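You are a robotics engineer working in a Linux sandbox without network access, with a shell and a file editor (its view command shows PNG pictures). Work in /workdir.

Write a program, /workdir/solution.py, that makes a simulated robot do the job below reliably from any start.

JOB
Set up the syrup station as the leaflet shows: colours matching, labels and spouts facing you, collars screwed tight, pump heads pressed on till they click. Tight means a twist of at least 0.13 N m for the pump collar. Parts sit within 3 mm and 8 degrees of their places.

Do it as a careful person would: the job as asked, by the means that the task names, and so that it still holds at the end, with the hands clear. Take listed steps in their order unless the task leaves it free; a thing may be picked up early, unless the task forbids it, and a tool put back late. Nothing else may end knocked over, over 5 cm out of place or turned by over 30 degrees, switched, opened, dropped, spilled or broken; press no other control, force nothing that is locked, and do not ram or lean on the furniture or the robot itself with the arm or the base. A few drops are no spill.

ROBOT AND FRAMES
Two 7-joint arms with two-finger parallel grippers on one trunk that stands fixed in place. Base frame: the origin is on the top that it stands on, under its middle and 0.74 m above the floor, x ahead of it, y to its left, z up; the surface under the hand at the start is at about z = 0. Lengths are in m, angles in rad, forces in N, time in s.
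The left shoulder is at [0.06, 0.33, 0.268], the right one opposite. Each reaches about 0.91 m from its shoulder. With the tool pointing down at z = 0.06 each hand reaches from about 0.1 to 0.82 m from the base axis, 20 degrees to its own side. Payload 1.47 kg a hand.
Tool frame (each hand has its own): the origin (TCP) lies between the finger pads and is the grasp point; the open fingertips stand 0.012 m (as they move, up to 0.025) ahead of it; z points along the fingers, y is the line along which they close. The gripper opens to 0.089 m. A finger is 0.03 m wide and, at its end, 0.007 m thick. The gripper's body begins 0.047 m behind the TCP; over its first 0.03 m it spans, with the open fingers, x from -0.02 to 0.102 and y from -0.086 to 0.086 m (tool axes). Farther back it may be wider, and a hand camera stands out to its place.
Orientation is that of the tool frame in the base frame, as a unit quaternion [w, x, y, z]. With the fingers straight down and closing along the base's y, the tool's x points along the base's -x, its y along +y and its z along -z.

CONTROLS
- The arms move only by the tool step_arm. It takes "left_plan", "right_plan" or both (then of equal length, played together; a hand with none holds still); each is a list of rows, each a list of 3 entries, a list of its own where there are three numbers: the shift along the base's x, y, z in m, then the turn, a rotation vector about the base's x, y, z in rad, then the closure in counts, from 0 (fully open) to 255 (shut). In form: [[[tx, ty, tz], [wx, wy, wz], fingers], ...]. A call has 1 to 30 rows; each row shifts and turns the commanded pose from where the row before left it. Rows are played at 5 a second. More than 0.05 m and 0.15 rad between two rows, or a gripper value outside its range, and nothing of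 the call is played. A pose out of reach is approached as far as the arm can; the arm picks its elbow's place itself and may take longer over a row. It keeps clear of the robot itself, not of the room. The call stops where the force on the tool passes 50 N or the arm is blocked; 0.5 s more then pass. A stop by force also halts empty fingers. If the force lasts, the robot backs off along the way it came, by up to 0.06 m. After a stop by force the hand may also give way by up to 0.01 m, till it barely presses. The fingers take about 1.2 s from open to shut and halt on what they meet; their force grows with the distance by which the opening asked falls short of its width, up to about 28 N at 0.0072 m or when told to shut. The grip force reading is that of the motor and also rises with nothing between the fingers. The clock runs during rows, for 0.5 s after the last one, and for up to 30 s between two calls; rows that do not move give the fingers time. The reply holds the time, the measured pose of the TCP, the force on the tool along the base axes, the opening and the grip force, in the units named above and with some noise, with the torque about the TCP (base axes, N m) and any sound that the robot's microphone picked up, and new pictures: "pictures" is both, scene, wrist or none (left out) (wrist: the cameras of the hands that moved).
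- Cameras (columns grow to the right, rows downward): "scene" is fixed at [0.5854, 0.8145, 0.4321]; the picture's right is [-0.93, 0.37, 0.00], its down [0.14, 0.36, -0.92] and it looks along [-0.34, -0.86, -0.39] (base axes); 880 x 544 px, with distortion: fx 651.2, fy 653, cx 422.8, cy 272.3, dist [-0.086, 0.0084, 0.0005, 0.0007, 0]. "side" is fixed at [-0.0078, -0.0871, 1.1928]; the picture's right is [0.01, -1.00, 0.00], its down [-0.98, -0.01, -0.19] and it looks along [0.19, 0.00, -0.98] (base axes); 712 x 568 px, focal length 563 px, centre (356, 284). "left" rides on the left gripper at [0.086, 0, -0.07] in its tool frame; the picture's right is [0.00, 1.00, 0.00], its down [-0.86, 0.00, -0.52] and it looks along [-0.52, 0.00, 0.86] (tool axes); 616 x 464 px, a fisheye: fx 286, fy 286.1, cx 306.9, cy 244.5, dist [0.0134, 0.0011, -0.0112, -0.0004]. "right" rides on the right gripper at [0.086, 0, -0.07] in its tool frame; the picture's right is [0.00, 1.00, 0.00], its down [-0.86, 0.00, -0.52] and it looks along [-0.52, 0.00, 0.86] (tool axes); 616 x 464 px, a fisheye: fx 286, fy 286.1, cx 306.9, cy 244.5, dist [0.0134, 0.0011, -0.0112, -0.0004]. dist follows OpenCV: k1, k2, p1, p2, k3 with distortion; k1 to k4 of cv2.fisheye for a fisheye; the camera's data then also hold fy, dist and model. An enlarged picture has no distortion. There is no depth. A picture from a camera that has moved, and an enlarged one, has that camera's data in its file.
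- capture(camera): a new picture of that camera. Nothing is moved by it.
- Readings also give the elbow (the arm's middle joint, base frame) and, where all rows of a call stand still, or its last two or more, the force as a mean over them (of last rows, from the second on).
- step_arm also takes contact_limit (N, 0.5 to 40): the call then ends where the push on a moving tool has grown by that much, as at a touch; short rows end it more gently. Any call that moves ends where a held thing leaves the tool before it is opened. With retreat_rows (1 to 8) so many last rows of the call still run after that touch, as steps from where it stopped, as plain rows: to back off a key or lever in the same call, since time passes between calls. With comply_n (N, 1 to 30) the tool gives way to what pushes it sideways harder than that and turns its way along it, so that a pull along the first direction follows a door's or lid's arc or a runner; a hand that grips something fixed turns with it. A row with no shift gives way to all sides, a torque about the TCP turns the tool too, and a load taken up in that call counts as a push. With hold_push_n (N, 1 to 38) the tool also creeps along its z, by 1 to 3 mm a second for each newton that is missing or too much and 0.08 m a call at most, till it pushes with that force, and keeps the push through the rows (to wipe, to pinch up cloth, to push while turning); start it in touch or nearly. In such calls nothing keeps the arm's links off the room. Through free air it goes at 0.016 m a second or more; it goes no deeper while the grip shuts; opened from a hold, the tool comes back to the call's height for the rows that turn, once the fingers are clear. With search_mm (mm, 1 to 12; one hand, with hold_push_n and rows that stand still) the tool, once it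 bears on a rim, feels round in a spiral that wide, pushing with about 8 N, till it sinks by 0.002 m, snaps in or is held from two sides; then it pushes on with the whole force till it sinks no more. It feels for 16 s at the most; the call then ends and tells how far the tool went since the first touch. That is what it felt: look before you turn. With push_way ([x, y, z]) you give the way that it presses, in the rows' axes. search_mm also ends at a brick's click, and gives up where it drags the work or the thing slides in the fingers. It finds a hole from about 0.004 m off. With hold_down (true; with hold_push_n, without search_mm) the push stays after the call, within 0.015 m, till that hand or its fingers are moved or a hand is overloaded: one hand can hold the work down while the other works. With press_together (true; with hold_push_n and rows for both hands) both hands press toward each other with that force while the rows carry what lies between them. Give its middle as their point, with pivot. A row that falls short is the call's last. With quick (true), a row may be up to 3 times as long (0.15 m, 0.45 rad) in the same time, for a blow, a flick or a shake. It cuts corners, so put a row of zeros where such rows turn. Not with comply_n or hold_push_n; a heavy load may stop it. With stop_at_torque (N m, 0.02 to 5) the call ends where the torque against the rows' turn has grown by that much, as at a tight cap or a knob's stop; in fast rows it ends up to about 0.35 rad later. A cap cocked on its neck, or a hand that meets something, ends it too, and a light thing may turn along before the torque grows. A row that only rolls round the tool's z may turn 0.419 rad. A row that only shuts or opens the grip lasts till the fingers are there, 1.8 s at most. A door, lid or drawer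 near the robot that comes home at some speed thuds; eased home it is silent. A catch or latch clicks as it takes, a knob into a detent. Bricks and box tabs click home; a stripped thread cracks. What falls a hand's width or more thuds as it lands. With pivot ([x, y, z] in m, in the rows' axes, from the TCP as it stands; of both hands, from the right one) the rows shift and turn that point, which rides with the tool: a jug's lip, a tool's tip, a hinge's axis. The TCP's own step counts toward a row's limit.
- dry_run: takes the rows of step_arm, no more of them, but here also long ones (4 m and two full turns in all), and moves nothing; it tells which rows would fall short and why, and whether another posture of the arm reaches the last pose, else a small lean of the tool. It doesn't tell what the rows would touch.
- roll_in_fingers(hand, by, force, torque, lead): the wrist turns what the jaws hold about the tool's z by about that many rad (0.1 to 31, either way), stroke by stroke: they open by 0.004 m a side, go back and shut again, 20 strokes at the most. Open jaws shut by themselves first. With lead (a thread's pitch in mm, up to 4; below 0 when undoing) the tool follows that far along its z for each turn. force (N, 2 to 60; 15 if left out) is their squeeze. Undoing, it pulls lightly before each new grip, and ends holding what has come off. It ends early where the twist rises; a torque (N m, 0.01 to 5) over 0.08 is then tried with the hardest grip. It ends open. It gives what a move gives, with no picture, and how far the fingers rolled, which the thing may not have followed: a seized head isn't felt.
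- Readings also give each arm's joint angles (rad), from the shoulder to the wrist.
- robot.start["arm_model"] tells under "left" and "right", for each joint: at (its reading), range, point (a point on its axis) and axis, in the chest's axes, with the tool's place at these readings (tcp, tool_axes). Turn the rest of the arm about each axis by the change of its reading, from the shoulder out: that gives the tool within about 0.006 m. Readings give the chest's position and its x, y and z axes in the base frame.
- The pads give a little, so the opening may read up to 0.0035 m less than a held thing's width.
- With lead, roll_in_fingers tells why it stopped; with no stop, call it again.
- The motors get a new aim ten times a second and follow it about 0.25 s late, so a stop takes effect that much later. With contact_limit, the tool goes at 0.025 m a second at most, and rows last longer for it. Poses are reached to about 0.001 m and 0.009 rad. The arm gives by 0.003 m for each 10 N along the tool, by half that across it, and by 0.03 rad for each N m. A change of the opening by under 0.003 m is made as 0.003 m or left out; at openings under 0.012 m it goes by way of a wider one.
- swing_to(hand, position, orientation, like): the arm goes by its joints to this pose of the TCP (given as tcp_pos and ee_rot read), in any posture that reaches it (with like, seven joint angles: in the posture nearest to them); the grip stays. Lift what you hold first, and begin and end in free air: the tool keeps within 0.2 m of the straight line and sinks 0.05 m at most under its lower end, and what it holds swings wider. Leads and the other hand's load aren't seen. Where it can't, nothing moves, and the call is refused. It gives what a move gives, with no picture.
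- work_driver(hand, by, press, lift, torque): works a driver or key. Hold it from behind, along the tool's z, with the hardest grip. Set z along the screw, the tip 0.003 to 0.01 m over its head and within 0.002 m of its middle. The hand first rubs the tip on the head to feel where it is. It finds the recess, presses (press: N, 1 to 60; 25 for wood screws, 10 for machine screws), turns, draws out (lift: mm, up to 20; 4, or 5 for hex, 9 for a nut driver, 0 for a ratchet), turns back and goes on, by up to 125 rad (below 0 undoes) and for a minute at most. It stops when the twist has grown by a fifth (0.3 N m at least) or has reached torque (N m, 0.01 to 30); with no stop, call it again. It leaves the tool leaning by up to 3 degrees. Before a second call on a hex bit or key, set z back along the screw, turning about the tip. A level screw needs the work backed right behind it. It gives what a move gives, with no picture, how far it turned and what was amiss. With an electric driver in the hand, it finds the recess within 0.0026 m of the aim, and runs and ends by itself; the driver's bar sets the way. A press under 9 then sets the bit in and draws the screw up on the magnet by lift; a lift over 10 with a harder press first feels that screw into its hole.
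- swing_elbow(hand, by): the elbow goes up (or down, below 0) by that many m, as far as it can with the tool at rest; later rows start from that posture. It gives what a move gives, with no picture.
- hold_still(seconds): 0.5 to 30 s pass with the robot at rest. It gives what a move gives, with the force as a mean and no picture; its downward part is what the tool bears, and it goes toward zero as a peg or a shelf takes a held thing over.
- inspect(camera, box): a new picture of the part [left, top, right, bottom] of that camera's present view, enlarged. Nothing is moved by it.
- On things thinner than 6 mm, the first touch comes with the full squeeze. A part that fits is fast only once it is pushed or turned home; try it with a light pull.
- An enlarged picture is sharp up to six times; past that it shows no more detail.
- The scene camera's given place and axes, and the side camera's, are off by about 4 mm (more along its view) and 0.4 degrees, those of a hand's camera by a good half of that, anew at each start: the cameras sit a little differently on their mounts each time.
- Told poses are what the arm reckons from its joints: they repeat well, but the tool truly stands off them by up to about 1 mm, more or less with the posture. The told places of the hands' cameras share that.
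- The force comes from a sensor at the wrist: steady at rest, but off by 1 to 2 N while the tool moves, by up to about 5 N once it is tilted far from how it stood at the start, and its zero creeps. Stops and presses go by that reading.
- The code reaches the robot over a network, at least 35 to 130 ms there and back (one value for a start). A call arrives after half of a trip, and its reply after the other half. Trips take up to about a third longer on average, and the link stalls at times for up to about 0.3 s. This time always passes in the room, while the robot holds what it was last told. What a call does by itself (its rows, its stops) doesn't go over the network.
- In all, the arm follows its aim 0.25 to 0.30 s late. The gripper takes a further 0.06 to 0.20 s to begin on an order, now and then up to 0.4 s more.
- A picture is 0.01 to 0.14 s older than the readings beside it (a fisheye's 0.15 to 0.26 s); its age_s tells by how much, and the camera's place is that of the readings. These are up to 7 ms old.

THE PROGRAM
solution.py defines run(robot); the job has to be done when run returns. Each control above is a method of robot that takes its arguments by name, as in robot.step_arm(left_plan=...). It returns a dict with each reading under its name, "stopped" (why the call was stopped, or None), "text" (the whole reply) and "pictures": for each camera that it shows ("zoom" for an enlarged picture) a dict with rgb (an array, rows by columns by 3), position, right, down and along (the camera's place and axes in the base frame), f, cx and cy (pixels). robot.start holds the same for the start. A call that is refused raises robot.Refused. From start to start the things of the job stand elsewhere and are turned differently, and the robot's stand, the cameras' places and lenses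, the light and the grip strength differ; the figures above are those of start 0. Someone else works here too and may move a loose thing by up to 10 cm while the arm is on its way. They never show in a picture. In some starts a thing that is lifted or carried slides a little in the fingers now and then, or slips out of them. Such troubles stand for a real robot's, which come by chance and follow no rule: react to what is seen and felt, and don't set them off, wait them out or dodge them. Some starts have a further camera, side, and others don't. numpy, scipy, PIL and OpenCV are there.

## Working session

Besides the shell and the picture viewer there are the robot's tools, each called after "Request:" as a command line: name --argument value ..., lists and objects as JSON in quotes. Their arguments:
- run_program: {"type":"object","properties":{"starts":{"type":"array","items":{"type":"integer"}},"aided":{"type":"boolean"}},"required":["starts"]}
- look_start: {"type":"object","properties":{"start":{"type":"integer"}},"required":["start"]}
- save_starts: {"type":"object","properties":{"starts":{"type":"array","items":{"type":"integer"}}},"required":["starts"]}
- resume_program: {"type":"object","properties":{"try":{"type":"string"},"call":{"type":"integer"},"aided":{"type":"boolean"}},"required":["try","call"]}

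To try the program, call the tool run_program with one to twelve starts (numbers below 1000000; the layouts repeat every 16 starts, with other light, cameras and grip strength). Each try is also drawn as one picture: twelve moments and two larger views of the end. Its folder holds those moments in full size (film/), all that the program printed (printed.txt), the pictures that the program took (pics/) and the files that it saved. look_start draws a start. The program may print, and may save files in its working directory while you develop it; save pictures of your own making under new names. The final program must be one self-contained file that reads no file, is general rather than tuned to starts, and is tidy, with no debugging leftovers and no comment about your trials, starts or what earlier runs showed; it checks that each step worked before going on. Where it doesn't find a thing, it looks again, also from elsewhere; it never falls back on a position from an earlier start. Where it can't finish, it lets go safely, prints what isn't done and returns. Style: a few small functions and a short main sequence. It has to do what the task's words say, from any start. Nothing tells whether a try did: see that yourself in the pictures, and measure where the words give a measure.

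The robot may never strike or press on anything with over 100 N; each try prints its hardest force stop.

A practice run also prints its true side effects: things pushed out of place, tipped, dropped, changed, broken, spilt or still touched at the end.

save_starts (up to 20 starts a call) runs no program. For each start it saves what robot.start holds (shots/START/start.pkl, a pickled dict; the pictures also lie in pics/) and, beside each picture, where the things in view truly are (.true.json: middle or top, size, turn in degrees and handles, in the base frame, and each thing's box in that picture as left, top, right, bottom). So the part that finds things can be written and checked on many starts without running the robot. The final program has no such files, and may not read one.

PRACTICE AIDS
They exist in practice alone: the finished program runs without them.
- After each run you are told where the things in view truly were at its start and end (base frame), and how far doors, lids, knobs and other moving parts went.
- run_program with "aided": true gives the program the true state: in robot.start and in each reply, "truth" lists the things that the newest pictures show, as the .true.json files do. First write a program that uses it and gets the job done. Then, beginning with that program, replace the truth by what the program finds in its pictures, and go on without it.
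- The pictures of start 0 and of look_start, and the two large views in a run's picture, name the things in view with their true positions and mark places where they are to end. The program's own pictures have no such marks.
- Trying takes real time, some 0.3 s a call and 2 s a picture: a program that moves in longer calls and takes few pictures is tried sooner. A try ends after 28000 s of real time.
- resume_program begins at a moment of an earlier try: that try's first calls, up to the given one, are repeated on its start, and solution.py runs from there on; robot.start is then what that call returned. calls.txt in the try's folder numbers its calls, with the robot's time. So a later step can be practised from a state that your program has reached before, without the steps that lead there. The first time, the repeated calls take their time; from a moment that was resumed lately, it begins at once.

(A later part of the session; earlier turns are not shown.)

Request:
run_program --starts '[0,1,3,4,5,7,9,14]' --aided true

```text
start 0: the simulator could not run this start; take another

start 1: the simulator could not run this start; take another

start 3: the simulator could not run this start; take another

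start 4: the program ran to its end; ended at 2248 s after 1021 calls; force stops 0; side effects: none; picture: runs/020_start4/film.png
truly, at the start (base frame, m): drip pan middle [0.164, 0.232, 0.008], turned 94.0 degrees; drip grate middle [0.352, 0.275, 0.01], turned 57.0 degrees; small grenadine bottle middle [0.226, 0.442, 0.061], turned -153.0 degrees; syrup pump middle [0.327, -0.322, 0.076], turned -95.0 degrees; small mint bottle middle [0.442, 0.1, 0.061], turned -4.0 degrees; syrup pump middle [0.32, -0.397, 0.076], turned -95.0 degrees; small lemon bottle middle [0.043, 0.178, 0.061], turned -106.0 degrees; syrup pump middle [0.313, -0.471, 0.076], turned -95.0 degrees; pump collar middle [0.432, -0.054, 0.009], turned -127.0 degrees; pump head middle [0.489, -0.179, 0.014], turned 169.0 degrees; pump collar middle [0.192, -0.179, 0.009], turned 16.0 degrees; pump head middle [0.44, -0.355, 0.014], turned 2.0 degrees; pump collar middle [0.11, -0.113, 0.009], turned 132.0 degrees; pump head middle [0.22, -0.236, 0.014], turned -109.0 degrees; pump stand middle [0.255, -0.391, 0.05], turned -95.0 degrees; syrup rack middle [0.312, -0.05, 0.021], turned -90.0 degrees
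truly, at the end (base frame, m): drip pan middle [0.267, -0.051, 0.018], turned -89.0 degrees; drip grate middle [0.268, -0.052, 0.024], turned 91.0 degrees; small grenadine bottle middle [0.345, 0.039, 0.071], turned -89.0 degrees; syrup pump middle [0.345, 0.039, 0.107], turned -87.0 degrees; small mint bottle middle [0.345, -0.049, 0.071], turned -89.0 degrees; syrup pump middle [0.346, -0.049, 0.107], turned -61.0 degrees; small lemon bottle middle [0.347, -0.137, 0.071], turned -89.0 degrees; syrup pump middle [0.347, -0.138, 0.107], turned -31.0 degrees; pump collar middle [0.347, -0.137, 0.129], turned -156.0 degrees; pump head middle [0.323, 0.039, 0.173], turned -91.0 degrees; pump collar middle [0.345, 0.039, 0.129], turned -4.0 degrees; pump head middle [0.324, -0.049, 0.173], turned -91.0 degrees; pump collar middle [0.345, -0.049, 0.129], turned 155.0 degrees; pump head middle [0.325, -0.138, 0.173], turned -88.0 degrees
[116] the pan has slid between the jaws | [224] the red bottle is not where it was | [322] not found: green bottle | [729] the collar is not where it was | [1021] The syrup station is set up.

start 5: the simulator could not run this start; take another

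start 7: the simulator could not run this start; take another

start 9: the simulator could not run this start; take another

start 14: the simulator could not run this start; take another
```

```bash
. /workdir/dev/env; ls -d runs/020*; for d in runs/020*; do echo $d; ls $d | tr '\n' ' '; echo; done; df -h /workdir | tail -1; du -sh runs runs/020_start4
```

```text
runs/020_start0
runs/020_start1
runs/020_start14
runs/020_start3
runs/020_start4
runs/020_start5
runs/020_start7
runs/020_start9
runs/020_start0
log.txt pics printed.txt solution.py 
runs/020_start1
log.txt pics printed.txt solution.py 
runs/020_start14
log.txt pics printed.txt solution.py 
runs/020_start3
log.txt pics printed.txt solution.py 
runs/020_start4
calls.txt film film.png log.pkl log.txt pics printed.txt solution.py 
runs/020_start5
log.txt pics printed.txt solution.py 
runs/020_start7
log.txt pics printed.txt solution.py 
runs/020_start9
log.txt pics printed.txt solution.py 
/dev/vda        252G  3.7G   78G   5% /
2.2G	runs
```

View /workdir/runs/020_start4/film.png

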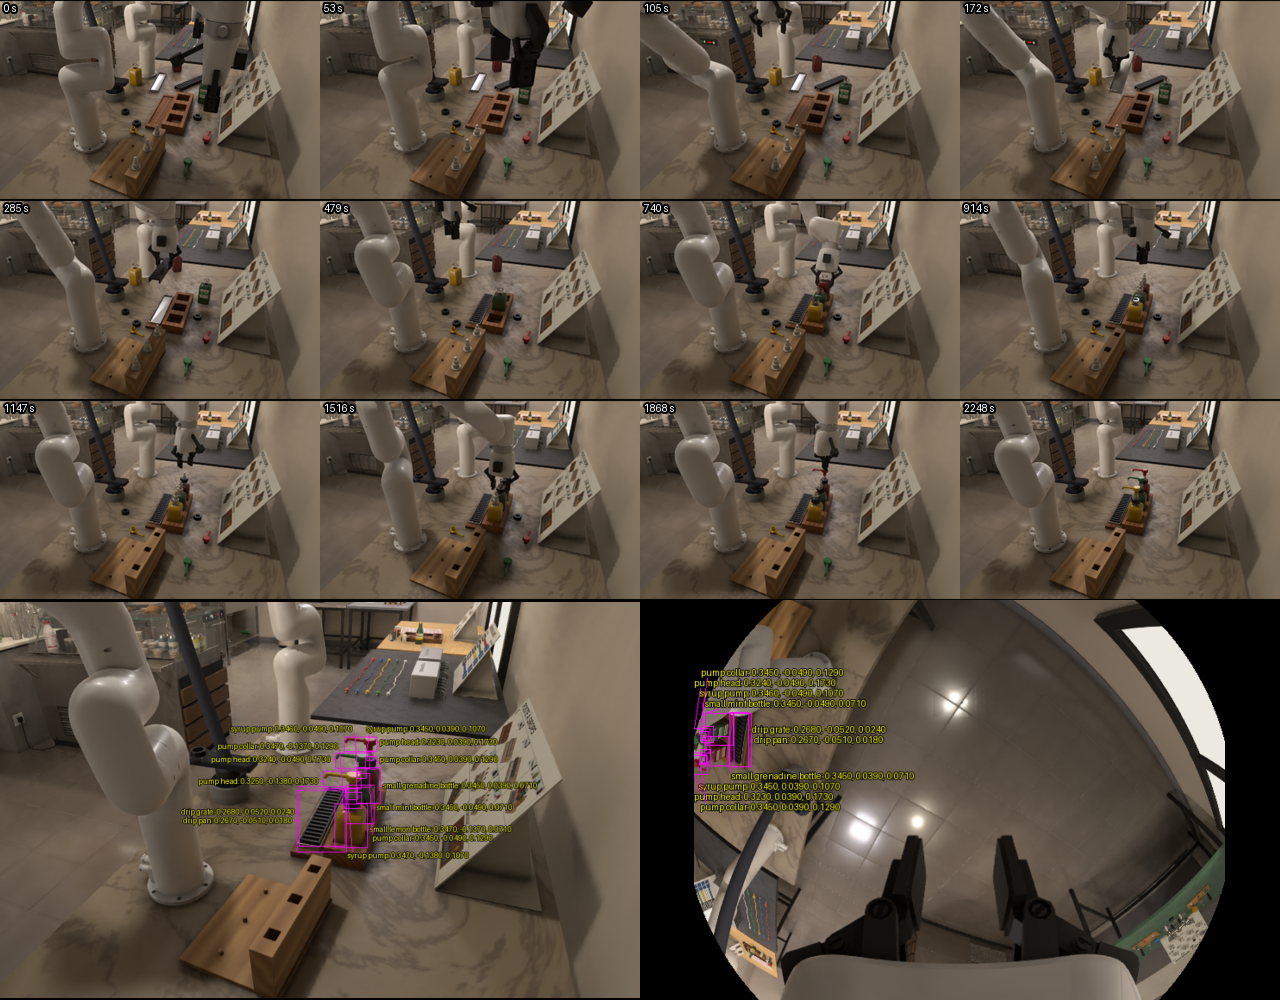

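```bash
. /workdir/dev/env; for d in runs/020*; do echo "$d $(stat -c %y $d/log.txt | cut -c12-19) sol $(stat -c %y $d/solution.py | cut -c12-19) pics $(ls $d/pics/*.png | wc -l) first $(stat -c %y $(ls -tr $d/pics/*.png | head -1) | cut -c12-19) last $(stat -c %y $(ls -t $d/pics/*.png | head -1) | cut -c12-19) size $(du -sh $d/ | cut -f1)"; tail -n 2 $d/log.txt | cut -c1-200; cat $d/printed.txt | cut -c1-600; echo; done; free -m; nproc
```

```text
runs/020_start0 01:43:31 sol 01:16:33 pics 63 first 00:00:00 last 00:00:00 size 32M
[212 384s] go_over red bottle l c0.1 pitch0 sw0.0 sh0 at [347.7  39.7  97.1]
[217 389s]   load red bottle 0.70 0.68 0.67 0.76 0.56 0.29 0.38 0.70 shift [ 0.2  0.1 -0.9] turn [-0.   0.1  0. ] width 56.1 err [-1.4  0.7  0.8] -0.2deg 

runs/020_start1 01:43:24 sol 01:16:15 pics 71 first 00:00:00 last 00:00:00 size 32M
[214 364s] ==== advance green bottle 4 cpu 179
[214 364s] go_over green bottle l c0.3 pitch0 sw0.0 sh0 at [663.4 238.7  87.1]

runs/020_start14 01:43:36 sol 01:16:36 pics 84 first 00:00:00 last 00:00:00 size 34M
[187 349s] choose_view -> left [499.8 660.4 360.1] yaw 0 cpu 0.6
[191 357s] choose_view -> left [140.8 -59.9 360.2] yaw 135 cpu 0.6

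runs/020_start3 01:43:36 sol 01:16:36 pics 131 first 00:00:00 last 00:00:00 size 57M
[253 322s] *** Trying again: the pan can't be made out between the jaws
[253 322s] ==== advance pan 7 cpu 211

runs/020_start4 02:47:45 sol 01:16:36 pics 295 first 00:00:00 last 00:00:00 size 136M
[1021 2248s] *** The syrup station is set up.
[1021 2248s] end cpu 454
[116] the pan has slid between the jaws | [224] the red bottle is not where it was | [322] not found: green bottle | [729] the collar is not where it was | [1021] The syrup station is set up.

runs/020_start5 02:34:22 sol 01:16:15 pics 365 first 00:00:00 last 00:00:00 size 166M
[1169 2232s]   scan locate l collar ok 0.99 at [231.4 362.3   0. ] moved [2.1 0.3 0. ] err [-3.6  0.3  0. ]  !!
[1171 2248s] choose_view -> left [139.9 -59.4 359.8] yaw 45 cpu 0.7

runs/020_start7 01:26:52 sol 01:16:16 pics 53 first 00:00:00 last 00:00:00 size 27M
[197 356s] *** Trying again: the grate does not lie flat
[199 367s] ==== advance grate 6 cpu 50

runs/020_start9 02:07:55 sol 01:16:17 pics 199 first 00:00:00 last 00:00:00 size 91M
[601 1106s]   scan locate l yellow bottle ok 0.87 at [280.9 694.1   0. ] moved [-0.1  0.1  0. ] err [0.9 0.1 0. ] -0.7deg 
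[602 1106s] read_label -> yellow bottle faces 0 found True [-1] cpu 0.2

               total        used        free      shared  buff/cache   available
Mem:            3984         309        3748          13         100        3674
Swap:              0           0           0
1
```

```bash
. /workdir/dev/env; dev/lg 020_start4 100 420 190 | cut -c1-190 | grep -v -E "choose_view|review locate" | head -120
```

```text
[105 158s] reach locate r pan ok 0.85 at [164. 231.4 0. ] moved [ 1.5 -0.4 0. ] err [-0. -0.6 0. ] 0.1deg 
[109 163s] grip -> width 2.7
[111 167s] ==== advance pan 7
[111 167s] go_over pan r c0.6 pitch0 sw0.0 sh0 at [242.9 -68.8 43.4]
[116 174s] load pan 0.39 0.49 0.55 0.60 0.94 0.48 0.75 0.39 shift [-6.8 0.3 -0.8] turn [ -0.1 -23. 0.2] width 3.3 err [-0.9 5.9 51.4] 0.3deg tilt 25 !!
[116 174s] *** Trying again: the pan has slid between the jaws
[116 174s] ==== advance pan 7
[118 175s] load pan 0.38 0.57 0.59 0.60 0.96 0.54 0.69 0.94 shift [-0.1 -0. -0. ] turn [-0. -0. 0.] width 3.3 err [-0.9 6. 51.5] 0.3deg tilt 25 !!
[118 175s] go_over pan r c1.0 pitch23 sw0.0 sh0 at [243.2 -62.6 50.1]
[122 178s] load pan 0.43 0.59 0.55 0.45 0.88 0.50 0.67 0.88 shift [ 0.8 -0. 0.3] turn [-0. -0. 0.1] width 3.3 err [-0.8 1.9 3.8] 0.2deg tilt 2 !!
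[126 187s] load pan 0.45 0.66 0.61 0.50 0.96 0.59 0.90 0.96 shift [ 0. -0.2 0.3] turn [-0. -0.1 -0. ] width 3.3 err [-0.2 1.1 3.2] 0.2deg tilt 2 !!
[126 187s] line_up locate r rack ok 0.79 at [311.3 -49.2 0. ] moved [0. 1.3 0. ] err [-0.7 0.8 0. ] 0.3deg 
[129 192s] seat -> tool-target [ 0.4 -0.6 -0.7] force [ 1.5 0.5 -0.7]
[132 196s] ==== advance pan 7
[132 196s] go_over pan l c0.0 pitch0 sw0.0 sh0 at [267.3 -49.5 50. ]
[148 229s] reach locate l rack ok 0.78 at [311.8 -49.4 0. ] moved [ 0.5 -0.2 0. ] err [-0.2 0.6 0. ] -0.1deg 
[152 236s] in row 13 (left hand): touch [([ 0.1, -0.2, 0.7])] 
[152 236s] proud -> pan 1.6 force [ 0.1 -0.2 0.7]
[154 241s] ==== advance grate 6
[154 241s] go_over grate r c0.7 pitch0 sw0.0 sh5 at [359.7 289.4 31.8]
[170 271s] reach locate r grate ok 0.68 at [351.2 273.4 0. ] moved [ 1.3 -0.9 0. ] err [-0.8 -1.6 0. ] 0.2deg 
[174 277s] grip -> width 44.1
[176 281s] ==== advance grate 6
[176 281s] go_over grate r c0.0 pitch0 sw0.0 sh0 at [267.8 -31.3 55.8]
[180 285s] load grate 0.78 0.78 0.78 0.80 0.79 0.39 0.28 0.78 shift [-0.3 0.2 0.5] turn [0. 0.1 0.1] width 44.1 err [-0.2 -0.7 0.5] -0.2deg 
[184 294s] load grate 0.71 0.71 0.79 0.77 0.70 0.38 0.21 0.71 shift [-0.3 0. 0. ] turn [-0. -0. -0.1] width 44.1 err [-0.1 -0.5 0.4] -0.1deg 
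[184 294s] line_up locate r rack ok 0.90 at [312.4 -50.6 0. ] moved [ 0.7 -1.3 0. ] err [ 0.4 -0.6 0. ] 0.3deg 
[187 328s] in row 4 (right hand): touch [([0.2, 0.2, 0.4])] 
[187 328s] seat -> tool-target [0.5 0.2 2.6] force [0.2 0.2 0.4]
[190 333s] ==== advance grate 6
[190 333s] go_over grate l c0.0 pitch0 sw0.0 sh0 at [268.4 -50.9 72. ]
[205 365s] reach locate l rack ok 0.74 at [312. -49.6 0. ] moved [-0.5 1. 0. ] err [-0. 0.4 0. ] 0.1deg 
[209 372s] in row 8 (left hand): touch [([-0.4, -0.5, 0.8])] 
[209 372s] proud -> grate 6.4 force [-0.4 -0.5 0.8]
[210 374s] PUSH 6 3 [([268.8, -50.3, 58.7])] ["left joints allow a turn about the tool's z of: [3.142, -3.142]", 'the left tool went since the first touch: [0.0005, -0.0004, -0.0067]', 'stop
[210 374s] in row 1 (left hand): it sank and bears again, or is held from two sides [([-0.3, -0.1, 0.7])] 
[212 378s] in row 9 (left hand): touch [([-0.5, -0.2, 0.4])] 
[212 378s] proud -> grate -0.3 force [-0.5 -0.2 0.4]
[214 382s] ==== advance red bottle 3
[214 382s] go_over red bottle l c1.5 pitch32 sw0.0 sh0 at [229.6 445.5 91.8]
[224 398s] reach locate l red bottle ok 0.61 at [220.5 437.8 0. ] moved [-2.8 -5. 0. ] err [-5.5 -4.2 0. ] 29.0deg !!
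[224 398s] *** Trying again: the red bottle is not where it was
[226 403s] ==== advance green bottle 4
[226 403s] go_over green bottle l c0.1 pitch0 sw0.0 sh0 at [442.9 99.8 87.1]
[235 417s] reach locate l green bottle ok 0.70 at [440.6 98.9 0. ] moved [-2.3 -0.9 0. ] err [-1.4 -1.1 0. ] -0.8deg 
[239 425s] grip -> width 56.1
[241 428s] ==== advance green bottle 4
[241 428s] go_over green bottle l c0.1 pitch0 sw0.0 sh0 at [347.3 -49.6 97.1]
[246 432s] load green bottle 0.50 0.52 0.52 0.26 0.29 0.02 0.36 0.50 shift [-0.1 0.6 -0.6] turn [-0.1 0. 0. ] width 56.1 err [0.1 1.7 0.4] 0.3deg 
[250 440s] load green bottle 0.50 0.50 0.49 0.50 0.34 0.08 0.35 0.50 shift [ 0.4 0. -0.1] turn [ 0. 0. -0.] width 56.1 err [-0.3 1.3 0.8] 0.3deg 
[250 440s] line_up locate l rack ok 0.81 at [310.9 -50.4 0. ] moved [-1.1 -0.7 0. ] err [-1.1 -0.4 0. ] 0.5deg 
[253 449s] seat -> tool-target [-0.2 0.7 0.9] force [-0.8 0.2 -2.9]
[259 455s] check locate l green bottle ok 0.79 at [346. -50.5 10. ] moved [-0.2 -0.5 0. ] err [-0. 0.5 -0. ] 0.5deg 
[259 455s] ==== advance green bottle 4
[322 530s] *** Trying again: not found: green bottle
[322 530s] ==== advance yellow bottle 5
[326 531s] scan locate l yellow bottle ok 0.81 at [ 41.2 178.6 0. ] moved [-0.3 0.5 0. ] err [-1.8 0.6 0. ] -2.4deg 
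[328 531s] scan locate l pump ok 0.73 at [ 327.9 -322.6 100. ] moved [ 0.5 -0.8 0. ] err [ 0.9 -0.6 0. ] 
[329 531s] scan locate l pump ok 0.76 at [ 321.2 -397.6 100. ] moved [ 0.6 -1.2 0. ] err [ 1.2 -0.6 0. ] 
[330 531s] scan locate l pump ok 0.74 at [ 314.4 -472.5 100. ] moved [ 0.6 -1.5 0. ] err [ 1.4 -1.5 0. ] 
[331 531s] scan locate l red head ok 0.81 at [ 486.4 -201.3 0. ] moved [-0.2 -0.4 0. ] err [ 1.7 -0.3 0. ] 0.4deg 
[332 531s] scan locate l green head ok 0.72 at [ 440. -334.1 0. ] moved [-0.3 -0.5 0. ] err [ 0.8 -1.6 0. ] 0.5deg 
[333 531s] scan locate l yellow head ok 0.98 at [ 198.7 -230.2 27. ] moved [-0.1 1.3 -0. ] err [-42.6 13.1 27. ] -179.8deg tilt 180 !!
[334 531s] scan locate l collar ok 0.94 at [ 192. -180.2 0. ] moved [-0.4 -0. 0. ] err [ 0. -1.2 0. ] 
[335 531s] scan locate l collar ok 0.92 at [ 109.7 -114.6 0. ] moved [0.3 0. 0. ] err [-0.3 -1.6 0. ] 
[336 531s] scan locate l collar NO 0.14 at [ 367. -313.6 0. ] moved [-0.8 0.5 0. ] err [ 175. -134.6 0. ] !!
[341 556s] scan locate l red bottle ok 0.59 at [225.5 442.8 0. ] moved [0.3 0.1 0. ] err [-0.5 0.8 0. ] -1.3deg 
[344 556s] scan locate l collar ok 0.99 at [433.8 -55.3 0. ] moved [-0.2 0.2 0. ] err [ 1.8 -1.3 0. ] 
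[361 590s] go_over yellow bottle r c1.5 pitch0 sw0.0 sh0 at [ 41.2 178.6 87.1]
[375 619s] reach locate r yellow bottle ok 0.74 at [ 42.7 180.3 0. ] moved [1.5 1.7 0. ] err [-0.3 2.3 0. ] -0.0deg 
[379 627s] grip -> width 56.1
[381 630s] ==== advance yellow bottle 5
[381 630s] go_over yellow bottle r c0.2 pitch0 sw0.0 sh0 at [ 346.9 -138.1 97.1]
[387 640s] load yellow bottle 0.75 0.73 0.77 0.78 0.59 0.80 0.23 0.75 shift [0.4 0.9 0.2] turn [-0. 0.1 0. ] width 56.1 err [-1.3 1.9 1.2] -0.4deg 
[391 647s] load yellow bottle 0.81 0.83 0.77 0.82 0.65 0.69 0.28 0.82 shift [ 0. 0.1 -0. ] turn [-0. 0.1 -0. ] width 56.1 err [-0.6 1.2 1.5] -0.4deg 
[392 647s] line_up locate r rack ok 0.74 at [309.7 -50. 0. ] moved [-1.2 0.3 0. ] err [-2.3 -0. 0. ] 0.6deg 
[395 656s] in row 20 (right hand): touch [([ 1.3, 0.4, -6. ])] 
[395 656s] seat -> tool-target [-1.1 0.4 1.1] force [ 1.3 0.4 -6. ]
[401 663s] check locate r yellow bottle ok 0.94 at [ 345.2 -137.3 10. ] moved [-0.7 0.3 0. ] err [-0.8 0.7 0. ] -0.2deg 
[401 663s] ==== advance yellow bottle 5
[407 672s] ==== advance red bottle 3
[407 672s] go_over red bottle l c1.7 pitch32 sw0.0 sh0 at [231.6 445.7 91.8]
```

```bash
. /workdir/dev/env; dev/lg 020_start4 420 1100 260 | grep -v -E "choose_view|review locate|go_over|==== adv|grip ->|reach locate" | sed -e 's/"left joints allow[^"]*", //' -e 's/"right joints allow[^"]*", //' | cut -c1-175 | awk -F'[[ ]' '$2>480' | head -100
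```

```text
[485 810s] load pump 0.73 0.71 0.73 0.41 0.72 0.52 0.71 0.73 shift [-0.6 0.8 -0.3] turn [ 0. -0.1 0. ] width 18.0 err [-1.3 0.5 0.5] 
[489 814s] load pump 0.73 0.74 0.72 0.46 0.72 0.56 0.74 0.74 shift [ 0.7 -0.3 0.3] turn [-0. 0. -0.] width 18.0 err [-0.7 0.3 0.1] 
[490 814s] line_up locate l red bottle ok 0.94 at [343.1 38.9 10. ] moved [-0.9 1. 0. ] err [-0.9 -0.1 -0. ] 0.2deg 
[494 819s] load pump 0.72 0.71 0.73 0.46 0.69 0.48 0.69 0.70 shift [-0.4 0.2 -0.1] turn [ 0. -0. -0.] width 18.0 err [-0.4 0.2 -0. ] 
[495 819s] line_up locate l red bottle ok 0.96 at [342.9 39.2 10. ] moved [-0.2 0.2 0. ] err [-1.1 0.2 -0. ] -0.1deg 
[499 832s] seat -> tool-target [ 0.8 -0.3 -0. ] force [-0.8 0.9 4.4]
[505 839s] check locate l pump ok 0.76 at [343.9 38.1 132. ] moved [ 1. -1.1 0. ] err [-0.1 0.1 -0. ] 
[530 887s] load pump 0.67 0.68 0.70 0.61 0.68 0.49 0.51 0.67 shift [-0.3 0.5 0.3] turn [ 0. -0.1 0. ] width 18.0 err [-0.4 -1. 0.7] 
[534 892s] load pump 0.67 0.69 0.68 0.58 0.65 0.50 0.53 0.67 shift [-0.1 -0.1 0.1] turn [ 0. -0.1 0. ] width 18.0 err [-0.2 -1.4 0.4] 
[535 892s] line_up locate r green bottle ok 0.77 at [343.5 -50.6 10. ] moved [-4.5 0.1 0. ] err [-1.5 -1.6 -0. ] -1.2deg 
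[539 896s] load pump 0.64 0.68 0.65 0.53 0.66 0.50 0.64 0.64 shift [-0.2 -0.2 -0.1] turn [ 0. -0. 0.] width 18.0 err [-0.5 -0.6 0.2] 
[540 896s] line_up locate r green bottle ok 0.76 at [343.2 -50.4 10. ] moved [-0.3 0.2 0. ] err [-1.8 -1.4 -0. ] -1.3deg 
[544 910s] in row 2 (right hand): touch [([ 0.4, -0.2, 0.2])] 
[544 910s] seat -> tool-target [0.7 0.2 0.1] force [ 0.4 -0.2 0.2]
[550 917s] check locate r pump ok 0.78 at [344.3 -50. 132. ] moved [1. 0.4 0. ] err [-0.7 -1. -0. ] 
[570 950s] load pump 0.65 0.64 0.64 0.47 0.63 0.48 0.63 0.65 shift [-0.6 0.2 0.2] turn [-0. -0.1 -0. ] width 18.0 err [-0.8 -0.6 1.1] 
[574 956s] load pump 0.63 0.65 0.61 0.53 0.53 0.47 0.48 0.61 shift [ 0.2 0.1 -0. ] turn [-0. 0. 0.] width 18.0 err [-0.5 -0.3 0.8] 
[575 956s] line_up locate r yellow bottle ok 0.95 at [ 344.5 -137.9 10. ] moved [-3. 0.1 0. ] err [-1.5 -0.9 -0. ] 0.5deg 
[579 960s] load pump 0.62 0.66 0.65 0.46 0.63 0.49 0.42 0.61 shift [0.2 0. 0.2] turn [ 0. -0. -0.] width 18.0 err [-1. -0.3 0.4] 
[580 960s] line_up locate r yellow bottle ok 0.94 at [ 344.9 -138. 10. ] moved [ 0.3 -0.1 0. ] err [-1.1 -1. -0. ] 0.9deg 
[584 973s] in row 2 (right hand): touch [([0.1, 0.6, 0.5])] 
[584 973s] seat -> tool-target [ 0.2 -0.7 0.3] force [0.1 0.6 0.5]
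[590 981s] check locate r pump ok 0.74 at [ 344.9 -138.4 132. ] moved [ 0. -0.5 0. ] err [-1.1 -0.4 -0. ] 
[617 1059s] load collar 1.00 shift [-0.2 0.3 -1.4] turn [ 0. -0.1 -0. ] width 36.0 err [-0.7 0.2 1.5] 
[621 1063s] load collar 1.00 shift [ 0.3 0.3 -0. ] turn [ 0. -0. 0.] width 36.0 err [-1.1 0.1 1.1] 
[622 1063s] line_up locate l pump ok 0.75 at [343.9 38.2 132. ] moved [-0.1 0.1 0. ] err [-0.1 0.2 -0. ] 
[625 1076s] in row 25 (left hand): touch [([-0.8, 0.1, 1. ])] 
[626 1084s] PUSH 7 5 [([343.7, 40.5, 154.1])] ['the left tool went since the first touch: [-0.0011, 0.0025, -0.005]', 'stopped in row 1 (left hand): it sank and bears again, o
[626 1084s] in row 1 (left hand): it sank and bears again, or is held from two sides [([-1.5, -0.8, 1.3])] 
[626 1084s] seat -> tool-target [-0.5 1.7 1.3] force [-1.5 -0.8 1.3]
[632 1209s] check locate l collar ok 0.98 at [343.2 40. 127. ] moved [-0.6 1.8 0. ] err [-0.8 0. -0. ] 
[650 1326s] PUSH None None [] ['fingers rolled: 12.671', 'strokes: 7', 'stopped: the twist at the wrist rose to the torque asked for'] []
[650 1326s] roll_in_fingers stopped: the twist at the wrist rose to the torque asked for [] 
[681 1383s] load collar 0.99 shift [ 0.4 0.6 -1.4] turn [ 0. -0.1 -0. ] width 35.1 err [-1. 0.7 1.3] 
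[685 1386s] load collar 0.99 shift [-0. 0.1 0. ] turn [-0. 0. 0.] width 35.1 err [-1.1 0.7 1.3] 
[686 1386s] line_up locate l pump ok 0.74 at [344.3 -49.4 132. ] moved [0.1 0.7 0. ] err [-0.7 -0.4 -0. ] 
[689 1396s] in row 25 (left hand): touch [([-1.3, -0.1, 0.5])] 
[690 1414s] PUSH 7 5 [([347.5, -46.2, 154.6])] ['the left tool went since the first touch: [0.0025, 0.0026, 0.0002]'] [([-4.3, -2.9, 4.2])]
[690 1414s] seat -> tool-target [2.8 2.5 1.8] force [-4.3 -2.9 4.2]
[696 1421s] check locate l collar ok 0.88 at [345.4 -47.5 127. ] moved [1.1 1.8 0. ] err [-0.6 0.5 -0. ] 
[715 1516s] PUSH None None [] ['fingers rolled: 12.776', 'strokes: 7', 'stopped: the twist at the wrist rose to the torque asked for'] []
[715 1516s] roll_in_fingers stopped: the twist at the wrist rose to the torque asked for [] 
[729 1558s] *** Trying again: the collar is not where it was
[734 1564s] scan locate r collar ok 0.90 at [ 458.5 -124.6 0. ] moved [0. 0.1 0. ] err [-1.5 -0.6 0. ] 
[759 1614s] load collar 0.87 0.87 0.89 0.66 0.89 0.87 shift [ 0.1 0.7 -1.4] turn [ 0. -0.1 -0. ] width 35.1 err [-1.8 0.7 1. ] 
[764 1619s] load collar 0.99 shift [ 0.4 -0.3 -0.2] turn [-0. -0. 0.] width 35.1 err [-0.6 0.6 0.6] 
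[768 1622s] load collar 0.99 shift [ 0. 0. -0.] turn [ 0. -0. -0.] width 35.1 err [-0.6 0.6 0.6] 
[769 1622s] line_up locate l pump ok 0.84 at [ 345.2 -137.7 132. ] moved [0.3 0.7 0. ] err [-0.8 0.3 -0. ] 
[772 1632s] in row 25 (left hand): touch [([-1. , -0.2, 0.4])] 
[773 1650s] PUSH 7 5 [([ 345.8, -132.9, 153.6])] ['the left tool went since the first touch: [-0.0002, 0.005, -0.0049]'] [([-1.5, -5.4, 7.3])]
[773 1650s] seat -> tool-target [0.4 4.2 1. ] force [-1.5 -5.4 7.3]
[779 1656s] check locate l collar ok 0.87 at [ 345.5 -136.1 127. ] moved [0.3 1.6 0. ] err [-0.5 -0.1 -0. ] 
[798 1743s] PUSH None None [] ['fingers rolled: 12.025', 'strokes: 6', 'stopped: the twist at the wrist rose to the torque asked for'] []
[798 1743s] roll_in_fingers stopped: the twist at the wrist rose to the torque asked for [] 
[822 1786s] load red head 0.96 0.96 shift [ 1.4 0.4 -1.3] turn [ 0. -0. -0.6] width 27.9 err [ 1.3 -0.2 0.8] 0.4deg 
[826 1789s] load red head 0.96 0.98 shift [0.4 0.2 0.3] turn [-0. 0. -0.] width 27.9 err [0.5 0.5 0.6] 0.9deg 
[827 1789s] line_up locate r pump ok 0.75 at [344. 39.7 132. ] moved [0.1 1.5 0. ] err [-0. -0.3 -0. ] 
[831 1812s] PUSH 14 5 [([341.8, 38.7, 203.9])] ['the right tool went since the first touch: [-0.0039, 0.0004, -0.0021]'] [([ 2.6, -1.8, 7.4])]
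[831 1812s] seat -> tool-target [-3.6 0.2 -2.7] force [ 2.6 -1.8 7.4]
[837 1818s] check locate r red head ok 0.83 at [345. 40.2 166.3] moved [1. 0.5 0. ] err [0.5 0.6 1.3] 0.9deg 
[855 1852s] in row 18 (left hand): touch [([-0.9, 0.1, 0.7])] 
[855 1852s] proud -> red head 5.1 force [-0.9 0.1 0.7]
[856 1854s] PUSH 12 None [([345.5, 39.2, 216.9])] ["left joints allow a turn about the tool's z of: [2.793, -3.316]"] [([-2.8, 2.8, 11.9])]
[857 1857s] PUSH 22 None [([346.3, 38.5, 216.4])] ["left joints allow a turn about the tool's z of: [2.793, -3.316]"] [([-4.7, 4.2, 21.7])]
[858 1859s] PUSH 30 None [([346.8, 37.5, 211.8])] ['heard: snap'] [([-6.3, 6. , 30.6])]
[858 1859s] step_arm stopped: None heard: snap [([-6.3, 6. , 30.6])] 
[860 1868s] in row 21 (left hand): touch [([-1.1, 0.2, 0.7])] 
[860 1868s] proud -> red head -0.7 force [-1.1 0.2 0.7]
[865 1872s] check locate l red head ok 0.88 at [344.4 39.9 158.8] moved [0.3 0.2 0. ] err [-1.1 1.2 -1.2] 0.5deg 
[892 1921s] load green head 0.94 0.94 0.94 shift [ 0.4 0.5 -1.1] turn [ 0. -0. 0.2] width 27.9 err [-1.9 -0.1 1.1] -0.4deg 
[896 1925s] load green head 0.92 0.94 0.94 shift [0.1 0.2 0.2] turn [-0. 0. -0.1] width 27.9 err [-2.3 -0.3 1.3] -0.3deg 
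[897 1925s] line_up locate r pump ok 0.77 at [345.6 -49.8 132. ] moved [ 1.3 -0.4 0. ] err [-1.4 -0.8 -0. ] 
[901 1950s] PUSH 14 5 [([343.4, -53.6, 202.9])] ['the right tool went since the first touch: [-0.002, -0.0051, -0.0026]'] [([3. , 1.8, 6.8])]
[901 1950s] seat -> tool-target [-1.9 -4.7 -3.7] force [3. 1.8 6.8]
[907 1972s] check locate r green head ok 0.90 at [344.3 -49.7 165.3] moved [-1.3 0.1 0. ] err [-1.2 -0.7 3.3] -0.1deg tilt 2 !!
[925 2049s] in row 17 (left hand): touch [([-0.6, -0.5, 0.7])] 
[925 2049s] proud -> green head 3.9 force [-0.6 -0.5 0.7]
[926 2052s] PUSH 12 None [([345.9, -50.4, 216. ])] ["left joints allow a turn about the tool's z of: [2.967, -3.142]"] [([-3.2, 2.5, 13.2])]
[927 2054s] PUSH 22 None [([346.1, -51.4, 211.8])] ['heard: snap'] [([-3.9, 3.9, 22.4])]
[927 2054s] step_arm stopped: None heard: snap [([-3.9, 3.9, 22.4])] 
[929 2062s] in row 25 (left hand): touch [([-0.8, -0.2, 0.9])] 
[929 2062s] proud -> green head -0.4 force [-0.8 -0.2 0.9]
[934 2067s] check locate l green head ok 0.88 at [345.4 -48.3 159.1] moved [0.1 1.1 0. ] err [-1.1 1.1 -0.9] 0.7deg 
[959 2113s] load yellow head 0.99 shift [-0.4 0.4 -0.8] turn [-0. 0.1 0.2] width 14.7 err [-0.1 -8.2 59.7] 81.3deg tilt 90 !!
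[973 2145s] load yellow head 0.87 0.86 0.86 0.79 0.69 0.87 shift [-0.1 0.5 -0.6] turn [-0. -0. 0.6] width 27.9 err [1.8 0.8 0.9] 0.1deg 
[977 2149s] load yellow head 0.85 0.86 0.86 0.86 0.69 0.59 0.54 0.84 shift [-0. -0. -0.1] turn [-0. -0. -0.1] width 27.9 err [1.3 0.1 0.4] -0.4deg 
[978 2149s] line_up locate r pump ok 0.92 at [ 346.5 -136.8 132. ] moved [1.2 1. 0. ] err [ 0.5 0.2 -0. ] 
[982 2173s] PUSH 14 5 [([ 341.7, -137.9, 203.4])] ['the right tool went since the first touch: [-0.0051, -0.0007, -0.0025]'] [([3.1, 1.9, 7.9])]
[982 2173s] seat -> tool-target [-4.7 -0.6 -3.4] force [3.1 1.9 7.9]
[988 2179s] check locate r yellow head ok 0.84 at [ 346.9 -137. 165.6] moved [ 0.5 -0.3 0. ] err [0.4 0.2 1.6] -0.3deg tilt 1
[1007 2218s] in row 19 (left hand): touch [([-0.9, 0. , 0.8])] 
[1007 2218s] proud -> yellow head 4.6 force [-0.9 0. 0.8]
[1008 2221s] PUSH 12 None [([ 346.1, -138.7, 216.4])] ["left joints allow a turn about the tool's z of: [3.142, -3.142]"] [([-2.9, 2.4, 11.6])]
[1009 2223s] PUSH 22 None [([ 346.4, -140.5, 216.1])] ["left joints allow a turn about the tool's z of: [3.142, -3.142]"] [([-4.5, 3.8, 21.9])]
[1010 2226s] PUSH 30 None [([ 346.6, -141.1, 212. ])] ['heard: snap'] [([-7.2, 6.6, 30.3])]
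[1010 2226s] step_arm stopped: None heard: snap [([-7.2, 6.6, 30.3])] 
[1012 2232s] in row 18 (left hand): touch [([-0.8, -0.1, 0.8])] 
[1012 2232s] proud -> yellow head -0.3 force [-0.8 -0.1 0.8]
[1017 2237s] check locate l yellow head ok 0.85 at [ 346.2 -137.1 159.2] moved [-0.1 0.4 0. ] err [-1.3 0.1 -0.8] -0.4deg 
[1021 2248s] *** The syrup station is set up.
```

```bash
. /workdir/dev/env; for s in 0 1 3 5 7 9 14; do echo "== $s"; grep -E "\*\*\*|REFUSED|proud|heard: [a-z]" runs/020_start$s/log.txt | sed -e 's/Trying again: //' -e 's/ force.*//' -e 's/\*\*\* //' -e 's/ [0-9]*s\]/]/' | cut -c1-110 | tr '\n' '|' | cut -c1-1500; echo; done
```

```text
== 0
[135] proud -> pan 4.2|[138] proud -> pan 1.3|[195] proud -> grate -1.2|

== 1
[117] proud -> pan 0.9|[166] proud -> grate 5.5|[169] proud -> grate -1.0|

== 3
[124] not found: green bottle|[181] the pan is not where it was|[189] the right hand can't get down to the pan|[214] the pan can't be made out between the jaws|[217] the pan can't be made out between the jaws|[220] the pan can't be made out between the jaws|[223] the pan can't be made out between the jaws|[226] the pan can't be made out between the jaws|[229] the pan can't be made out between the jaws|[232] the pan can't be made out between the jaws|[235] the pan can't be made out between the jaws|[238] the pan can't be made out between the jaws|[241] the pan can't be made out between the jaws|[244] the pan can't be made out between the jaws|[247] the pan can't be made out between the jaws|[250] the pan can't be made out between the jaws|[253] the pan can't be made out between the jaws|

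== 5
[113] proud -> pan 1.6|[163] proud -> grate -0.6|[378] the green bottle does not sit right|[454] not found: green bottle|[535] not found: green bottle|[632] not found: green bottle|[716] the green bottle is not where it was|[736] The yellow bottle has slipped out of the jaws.|[811] not found: yellow bottle|[890] the left arm was stopped on its way: stopped (left hand): the|[917] the left arm was stopped on its way: stopped (left hand): the|[995] not found: yellow bottle|[1075] not found: yellow bottle|[1161] not found: yellow bottle|

== 7
[134] proud -> pan 1.2|[191] proud -> grate 6.0|[194] proud -> grate 5.6|[197] proud -> grate 5.6|[197] the grate does not lie flat|

== 9
[126] proud -> pan 5.6|[129] proud -> pan 1.7|[163] the grate did not go into its place|[257] proud -> grate -0.5|[300] the red bottle does not sit right|[361] not found: red bottle|[437] not found: red bottle|[508] not found: red bottle|[584] not found: red bottle|

== 14
[124] not found: yellow bottle, red head|
```

```bash
. /workdir/dev/env; dev/lg 020_start3 100 220 190 | grep -v -E "choose_view" | tail -n 32; ls runs/020_start3/pics | tail -n 6; echo; dev/lg 020_start9 130 165; dev/lg 020_start9 275 320 | grep -v choose_view; echo; dev/lg 020_start7 150 199 | grep -v "in row"
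```

```text
[134 151s] scan locate l pump ok 0.81 at [ 345.8 -366.6 100. ] moved [ 1.1 -1.2 0. ] err [-4.2 -2.6 0. ] !!
[135 151s] scan locate l green head ok 0.88 at [ 263.8 -259.9 10. ] moved [ 0.4 -0.1 0. ] err [-2.2 -2.6 0. ] 0.0deg !!
[136 151s] scan locate l yellow head ok 0.91 at [453.6 55.3 0. ] moved [0.6 0.2 0. ] err [ 1.5 -3.6 0. ] -0.8deg !!
[137 151s] scan locate l collar ok 0.88 at [173.5 95.1 0. ] moved [-0.3 -0.2 0. ] err [1.5 0.1 0. ] 
[138 151s] scan locate l collar ok 0.92 at [138.2 15.1 0. ] moved [ 0.1 -0. 0. ] err [ 0.2 -0.9 0. ] 
[139 151s] scan locate l collar ok 0.98 at [ 430.6 -190.8 0. ] moved [-0.7 1.7 0. ] err [-1.4 -3.8 0. ] !!
[144 168s] scan locate l pump ok 0.83 at [ 355.2 -212.8 100. ] moved [-0.2 -0.2 0. ] err [-0.8 1.2 0. ] 
[145 168s] scan locate l pump ok 0.88 at [ 351.2 -288.1 100. ] moved [-0.3 -0.3 0. ] err [-1.8 0.9 0. ] 
[146 168s] scan locate l red head ok 0.85 at [ 377.7 -449.6 0. ] moved [-0.8 0. 0. ] err [-3.4 -0.5 0. ] -0.9deg !!
[151 176s] scan locate l yellow bottle ok 0.82 at [550.6 405.6 0. ] moved [0.2 0. 0. ] err [ 2.6 -1.4 0. ] 0.7deg 
[165 193s] go_over pan r c0.8 pitch0 sw0.0 sh0 at [221.3 301.4 29.4]
[181 225s] reach locate r pan NO 0.00 at [196.4 284. 0. ] moved [0. 0. 0.] err [ 32.4 -83. 0. ] -0.3deg !!
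[181 225s] *** Trying again: the pan is not where it was
[183 228s] ==== advance pan 7
[186 229s] scan locate r pan ok 0.79 at [163.2 367.5 0. ] moved [-0.3 1.1 0. ] err [-0.8 0.5 0. ] 0.4deg 
[186 229s] go_over pan r c6.0 pitch14 sw-0.5 sh11 at [186.8 288. 32.4]
[189 236s] dry_run stopped: None [] right hand would fall short: row 9 (row 9: the arm would meet the robot's body; short by 0.017 m and 0.0 rad; no clear posture reaches the last pose from 
[189 236s] *** Trying again: the right hand can't get down to the pan
[189 236s] ==== advance pan 7
[189 236s] go_over pan l c7.0 pitch23 sw0.0 sh0 at [188.5 448.8 33.3]
[205 294s] reach locate l pan ok 0.76 at [163.4 366.4 0. ] moved [ 0.3 -1.1 0. ] err [-0.6 -0.6 0. ] -0.1deg 
[209 299s] grip -> width 2.9
[211 302s] ==== advance pan 7
[214 304s] load pan 0.04 0.26 0.31 0.39 0.22 0.00 0.13 0.04 shift [0. 0. 0.] turn [0. 0. 0.] width 3.2 err [ 0.5 -5.3 61. ] 0.0deg tilt 17 !!
[214 304s] *** Trying again: the pan can't be made out between the jaws
[214 304s] ==== advance pan 7
[217 305s] load pan 0.06 0.28 0.26 0.40 0.23 0.14 0.15 0.06 shift [0. 0. 0.] turn [0. 0. 0.] width 3.2 err [ 0.5 -5.3 61.1] 0.0deg tilt 17 !!
[217 305s] *** Trying again: the pan can't be made out between the jaws
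[217 305s] ==== advance pan 7
[220 306s] load pan 0.04 0.23 0.25 0.44 0.18 0.00 0.14 0.04 shift [0. 0. 0.] turn [0. 0. 0.] width 3.2 err [ 0.5 -5.3 61. ] 0.0deg tilt 17 !!
[220 306s] *** Trying again: the pan can't be made out between the jaws
[220 306s] ==== advance pan 7
286_zoom.json
286_zoom.png
288_left.json
288_left.png
289_zoom.json
289_zoom.png

[131 200s] ==== advance grate 6
[131 200s] go_over grate l c1.8 pitch0 sw0.0 sh0 at [433.7 600.4 31.8]
[146 228s] reach locate l grate ok 0.73 at [424.1 584.5 0. ] moved [-2.2 0.6 0. ] err [0.1 0.5 0. ] 0.3deg 
[150 234s] grip -> width 44.0
[152 237s] ==== advance grate 6
[152 237s] go_over grate l c1.3 pitch0 sw0.0 sh0 at [268. 232.1 55.8]
[156 241s] load grate 0.91 0.88 0.91 shift [ 0. -0.7 -2.1] turn [ 0. -0.1 -0.1] width 44.0 err [ 0.7 -0.7 1.3] 0.4deg 
[160 250s] load grate 0.85 0.82 0.82 0.78 0.82 0.29 0.26 0.82 shift [-0.1 0.4 -0.1] turn [-0. -0.1 -0. ] width 44.0 err [0. 0.4 0.7] 0.4deg 
[160 250s] line_up locate l rack ok 0.88 at [313.3 250.1 0. ] moved [ 1.3 -0.2 0. ] err [1.3 0.1 0. ] -0.1deg 
[163 255s] in row 4 (left hand): touch [([-0.6, 0.2, 1.1])] 
[163 255s] *** Trying again: the grate did not go into its place
[165 258s] ==== advance grate 6
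[278 498s] grip -> width 56.0
[280 502s] ==== advance red bottle 3
[280 502s] go_over red bottle l c0.5 pitch23 sw0.0 sh0 at [347.8 333.6 101.3]
[285 505s] load red bottle 0.61 0.69 0.77 0.76 0.51 0.61 0.36 0.61 shift [ 3. -0.1 1.7] turn [-0.1 1.7 -0.1] width 56.0 err [ 0.1 2. -2. ] 0.3deg 
[289 513s] load red bottle 0.62 0.64 0.85 0.86 0.70 0.74 0.32 0.84 shift [ 0.2 -0.2 -0. ] turn [ 0. 0. -0.] width 56.0 err [ 0.5 3.7 -2.2] -0.1deg tilt 1 !!
[290 513s] line_up locate l rack ok 0.68 at [311.9 249.2 0. ] moved [-0.4 -1.6 0. ] err [-0.1 -0.8 0. ] -0.3deg 
[293 520s] in row 8 (left hand): touch [([ 0.2, -0.2, -4.4])] 
[294 541s] PUSH 7 5 [([339.6, 334.8, 101.3])] ["left joints allow a turn about the tool's z of: [2.269, -4.887]", 'the left tool went since the first touch: [-0.0076, 0.0
[294 541s] seat -> tool-target [-7.7 3.5 -2.6] force [ 2.3 -1.3 3.6]
[300 548s] check locate l red bottle ok 0.86 at [339.9 336.7 10. ] moved [-7.9 -0.3 0. ] err [ 0.9 0.7 -0. ] -0.0deg 
[300 548s] *** Trying again: the red bottle does not sit right
[300 548s] ==== advance green bottle 4

[152 248s] reach locate r grate ok 0.72 at [322.7 239.5 0. ] moved [-0.4 0.1 0. ] err [ 0.7 -13.5 0. ] -0.0deg !!
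[156 253s] grip -> width 44.0
[158 257s] ==== advance grate 6
[158 257s] go_over grate r c0.0 pitch0 sw0.0 sh0 at [267.7 -31.5 55.8]
[162 260s] load grate 0.82 0.84 0.81 0.82 0.82 0.32 0.48 0.82 shift [-0.8 -1. 1.2] turn [-0. 0.1 0.1] width 44.0 err [ -1.5 -14.2 3.4] 0.1deg !!
[166 269s] load grate 0.71 0.69 0.73 0.68 0.65 0.30 0.24 0.76 shift [ 0.2 0.1 -0.3] turn [-0. 0. -0.1] width 44.0 err [ -1.3 -13.5 3.5] 0.2deg !!
[166 269s] line_up locate r rack ok 0.82 at [312.2 -49.3 0. ] moved [ 0.4 -0. 0. ] err [0.2 0.7 0. ] 0.2deg 
[169 273s] seat -> tool-target [-0.5 0.2 3. ] force [-0.2 -0.7 2.8]
[172 278s] ==== advance grate 6
[172 278s] go_over grate l c0.0 pitch0 sw0.0 sh0 at [268.2 -49.5 72. ]
[187 306s] reach locate l rack ok 0.84 at [311.9 -49.4 0. ] moved [-0.3 -0.1 0. ] err [-0.1 0.6 0. ] 0.2deg 
[191 312s] proud -> grate 6.0 force [ 0.1 -0.1 0.6]
[192 329s] PUSH 6 3 [([268.1, -53.5, 64.4])] ["left joints allow a turn about the tool's z of: [3.142, -3.142]", 'the left tool went since the first touch: [-0.0001, -0.0
[194 333s] proud -> grate 5.6 force [0.1 0. 0.5]
[195 350s] PUSH 6 5 [([272.7, -50.8, 64.6])] ["left joints allow a turn about the tool's z of: [3.142, -3.142]", 'the left tool went since the first touch: [0.0058, 0.002
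[197 356s] proud -> grate 5.6 force [-0.2 0.3 0.8]
[197 356s] *** Trying again: the grate does not lie flat
[199 367s] ==== advance grate 6
```

```bash
. /workdir/dev/env; dev/lg 020_start5 350 460 | grep -v -E "choose_view" | head -24; echo ...; dev/lg 020_start5 640 925 | grep -v -E "choose_view|scan locate . (pump|collar|red head|green head|yellow head)" | cut -c1-200| head -50
```

```text
[353 562s] reach locate l green bottle ok 0.75 at [421.5 144.7 10. ] moved [-0.5 0.7 0. ] err [0.5 1.7 0. ] -0.2deg 
[357 568s] grip -> width 56.2
[359 572s] ==== advance green bottle 4
[359 572s] go_over green bottle l c0.5 pitch0 sw0.0 sh0 at [421.8 144.3 97.1]
[364 578s] load green bottle 0.70 0.72 0.79 0.76 0.46 0.30 0.29 0.70 shift [ 1.1 -0. -0.7] turn [ 0.1 0.2 -0. ] width 56.2 err [-0.4 -0.9 1.1] -0.0deg 
[368 585s] load green bottle 0.64 0.65 0.66 0.67 0.48 0.08 0.38 0.65 shift [-0.8 0.2 -0.3] turn [-0.1 -0.2 0. ] width 56.2 err [-0.4 -0.7 0.7] -0.1deg 
[368 585s] line_up locate l rack ok 0.91 at [396.5 169.2 0. ] moved [-0.3 0. 0. ] err [-0.5 0.2 0. ] -0.3deg 
[371 591s] in row 7 (left hand): touch [([-1.2, -1.3, -4.6])] 
[372 611s] PUSH 7 5 [([411.8, 143.4, 97.2])] ["left joints allow a turn about the tool's z of: [4.189, -1.745]", 'the left tool went since the first touch: [-0.0094, -0.0
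[372 611s] seat -> tool-target [-9.1 -0.6 1. ] force [ 1.1 -0.8 2.7]
[378 619s] check locate l green bottle NO 0.36 at [417.7 151.7 10. ] moved [-3.6 7.6 0. ] err [3.7 6.7 0. ] 1.8deg !!
[378 619s] *** Trying again: the green bottle does not sit right
[378 619s] ==== advance yellow bottle 5
[454 768s] *** Trying again: not found: green bottle
[454 768s] ==== advance green bottle 4
[457 769s] scan locate l yellow bottle ok 0.93 at [556. 470.2 0. ] moved [ 0.1 -0.1 0. ] err [0. 0.2 0. ] 0.9deg 
[458 769s] scan locate l yellow head ok 0.85 at [580.9 158.2 0. ] moved [ 0.4 -0.2 0. ] err [-0.8 -1.6 0. ] -0.1deg 
[459 769s] scan locate l collar ok 0.95 at [604.3 230.4 0. ] moved [-0.5 1. 0. ] err [-0.7 -1.6 0. ] 
[460 769s] scan locate l collar ok 0.93 at [231.9 361.7 0. ] moved [1.3 1. 0. ] err [-3.1 -0.3 0. ] !!
...
[644 1177s] scan locate r yellow bottle ok 0.89 at [556. 471.9 0. ] moved [0.3 0.4 0. ] err [0. 1.9 0. ] -1.9deg 
[698 1317s] scan locate l green bottle ok 0.63 at [416.5 145.7 10. ] moved [-4. -0.1 0. ] err [2.5 0.7 0. ] -2.9deg 
[704 1326s] go_over green bottle r c3.6 pitch0 sw0.0 sh0 at [416.5 145.7 97.1]
[716 1353s] reach locate r green bottle ok 0.47 at [412.1 142.2 0. ] moved [ -4.3 -3.5 -10. ] err [ -1.9 -2.8 -10. ] 27.0deg !!
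[716 1353s] *** Trying again: the green bottle is not where it was
[718 1357s] ==== advance yellow bottle 5
[718 1357s] go_over yellow bottle l c1.1 pitch0 sw0.0 sh0 at [556. 471.9 87.1]
[730 1379s] reach locate l yellow bottle ok 0.88 at [555.6 471.7 0. ] moved [-0.4 -0.2 0. ] err [-0.4 1.7 0. ] 0.3deg 
[734 1386s] grip -> width 56.2
[736 1389s] in row 5 (left hand): the held thing left the tool [([-0.1, 0.3, 0.5])] 
[736 1389s] *** The yellow bottle has slipped out of the jaws.
[739 1393s] ==== advance yellow bottle 5
[811 1542s] *** Trying again: not found: yellow bottle
[811 1542s] ==== advance green bottle 4
[850 1610s] scan locate l green bottle ok 0.75 at [414.8 143.6 10. ] moved [-3.4 -0.7 0. ] err [ 0.8 -1.4 0. ] 3.4deg 
[890 1694s] swing_to stopped: stopped (left hand): the force on the tool passed its limit at 80 N (the readings are from after the stop) [] 
[890 1694s] *** Trying again: the left arm was stopped on its way: stopped (left hand): the force on the tool passed its limit at 80 N (the readings are from after the st
[890 1694s] ==== advance yellow bottle 5
[917 1741s] swing_to stopped: stopped (left hand): the force on the tool passed its limit at 111 N (the readings are from after the stop) (hand on the other arm) [] 
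[917 1741s] *** Trying again: the left arm was stopped on its way: stopped (left hand): the force on the tool passed its limit at 111 N (the readings are from after the s
[917 1741s] ==== advance green bottle 4
```

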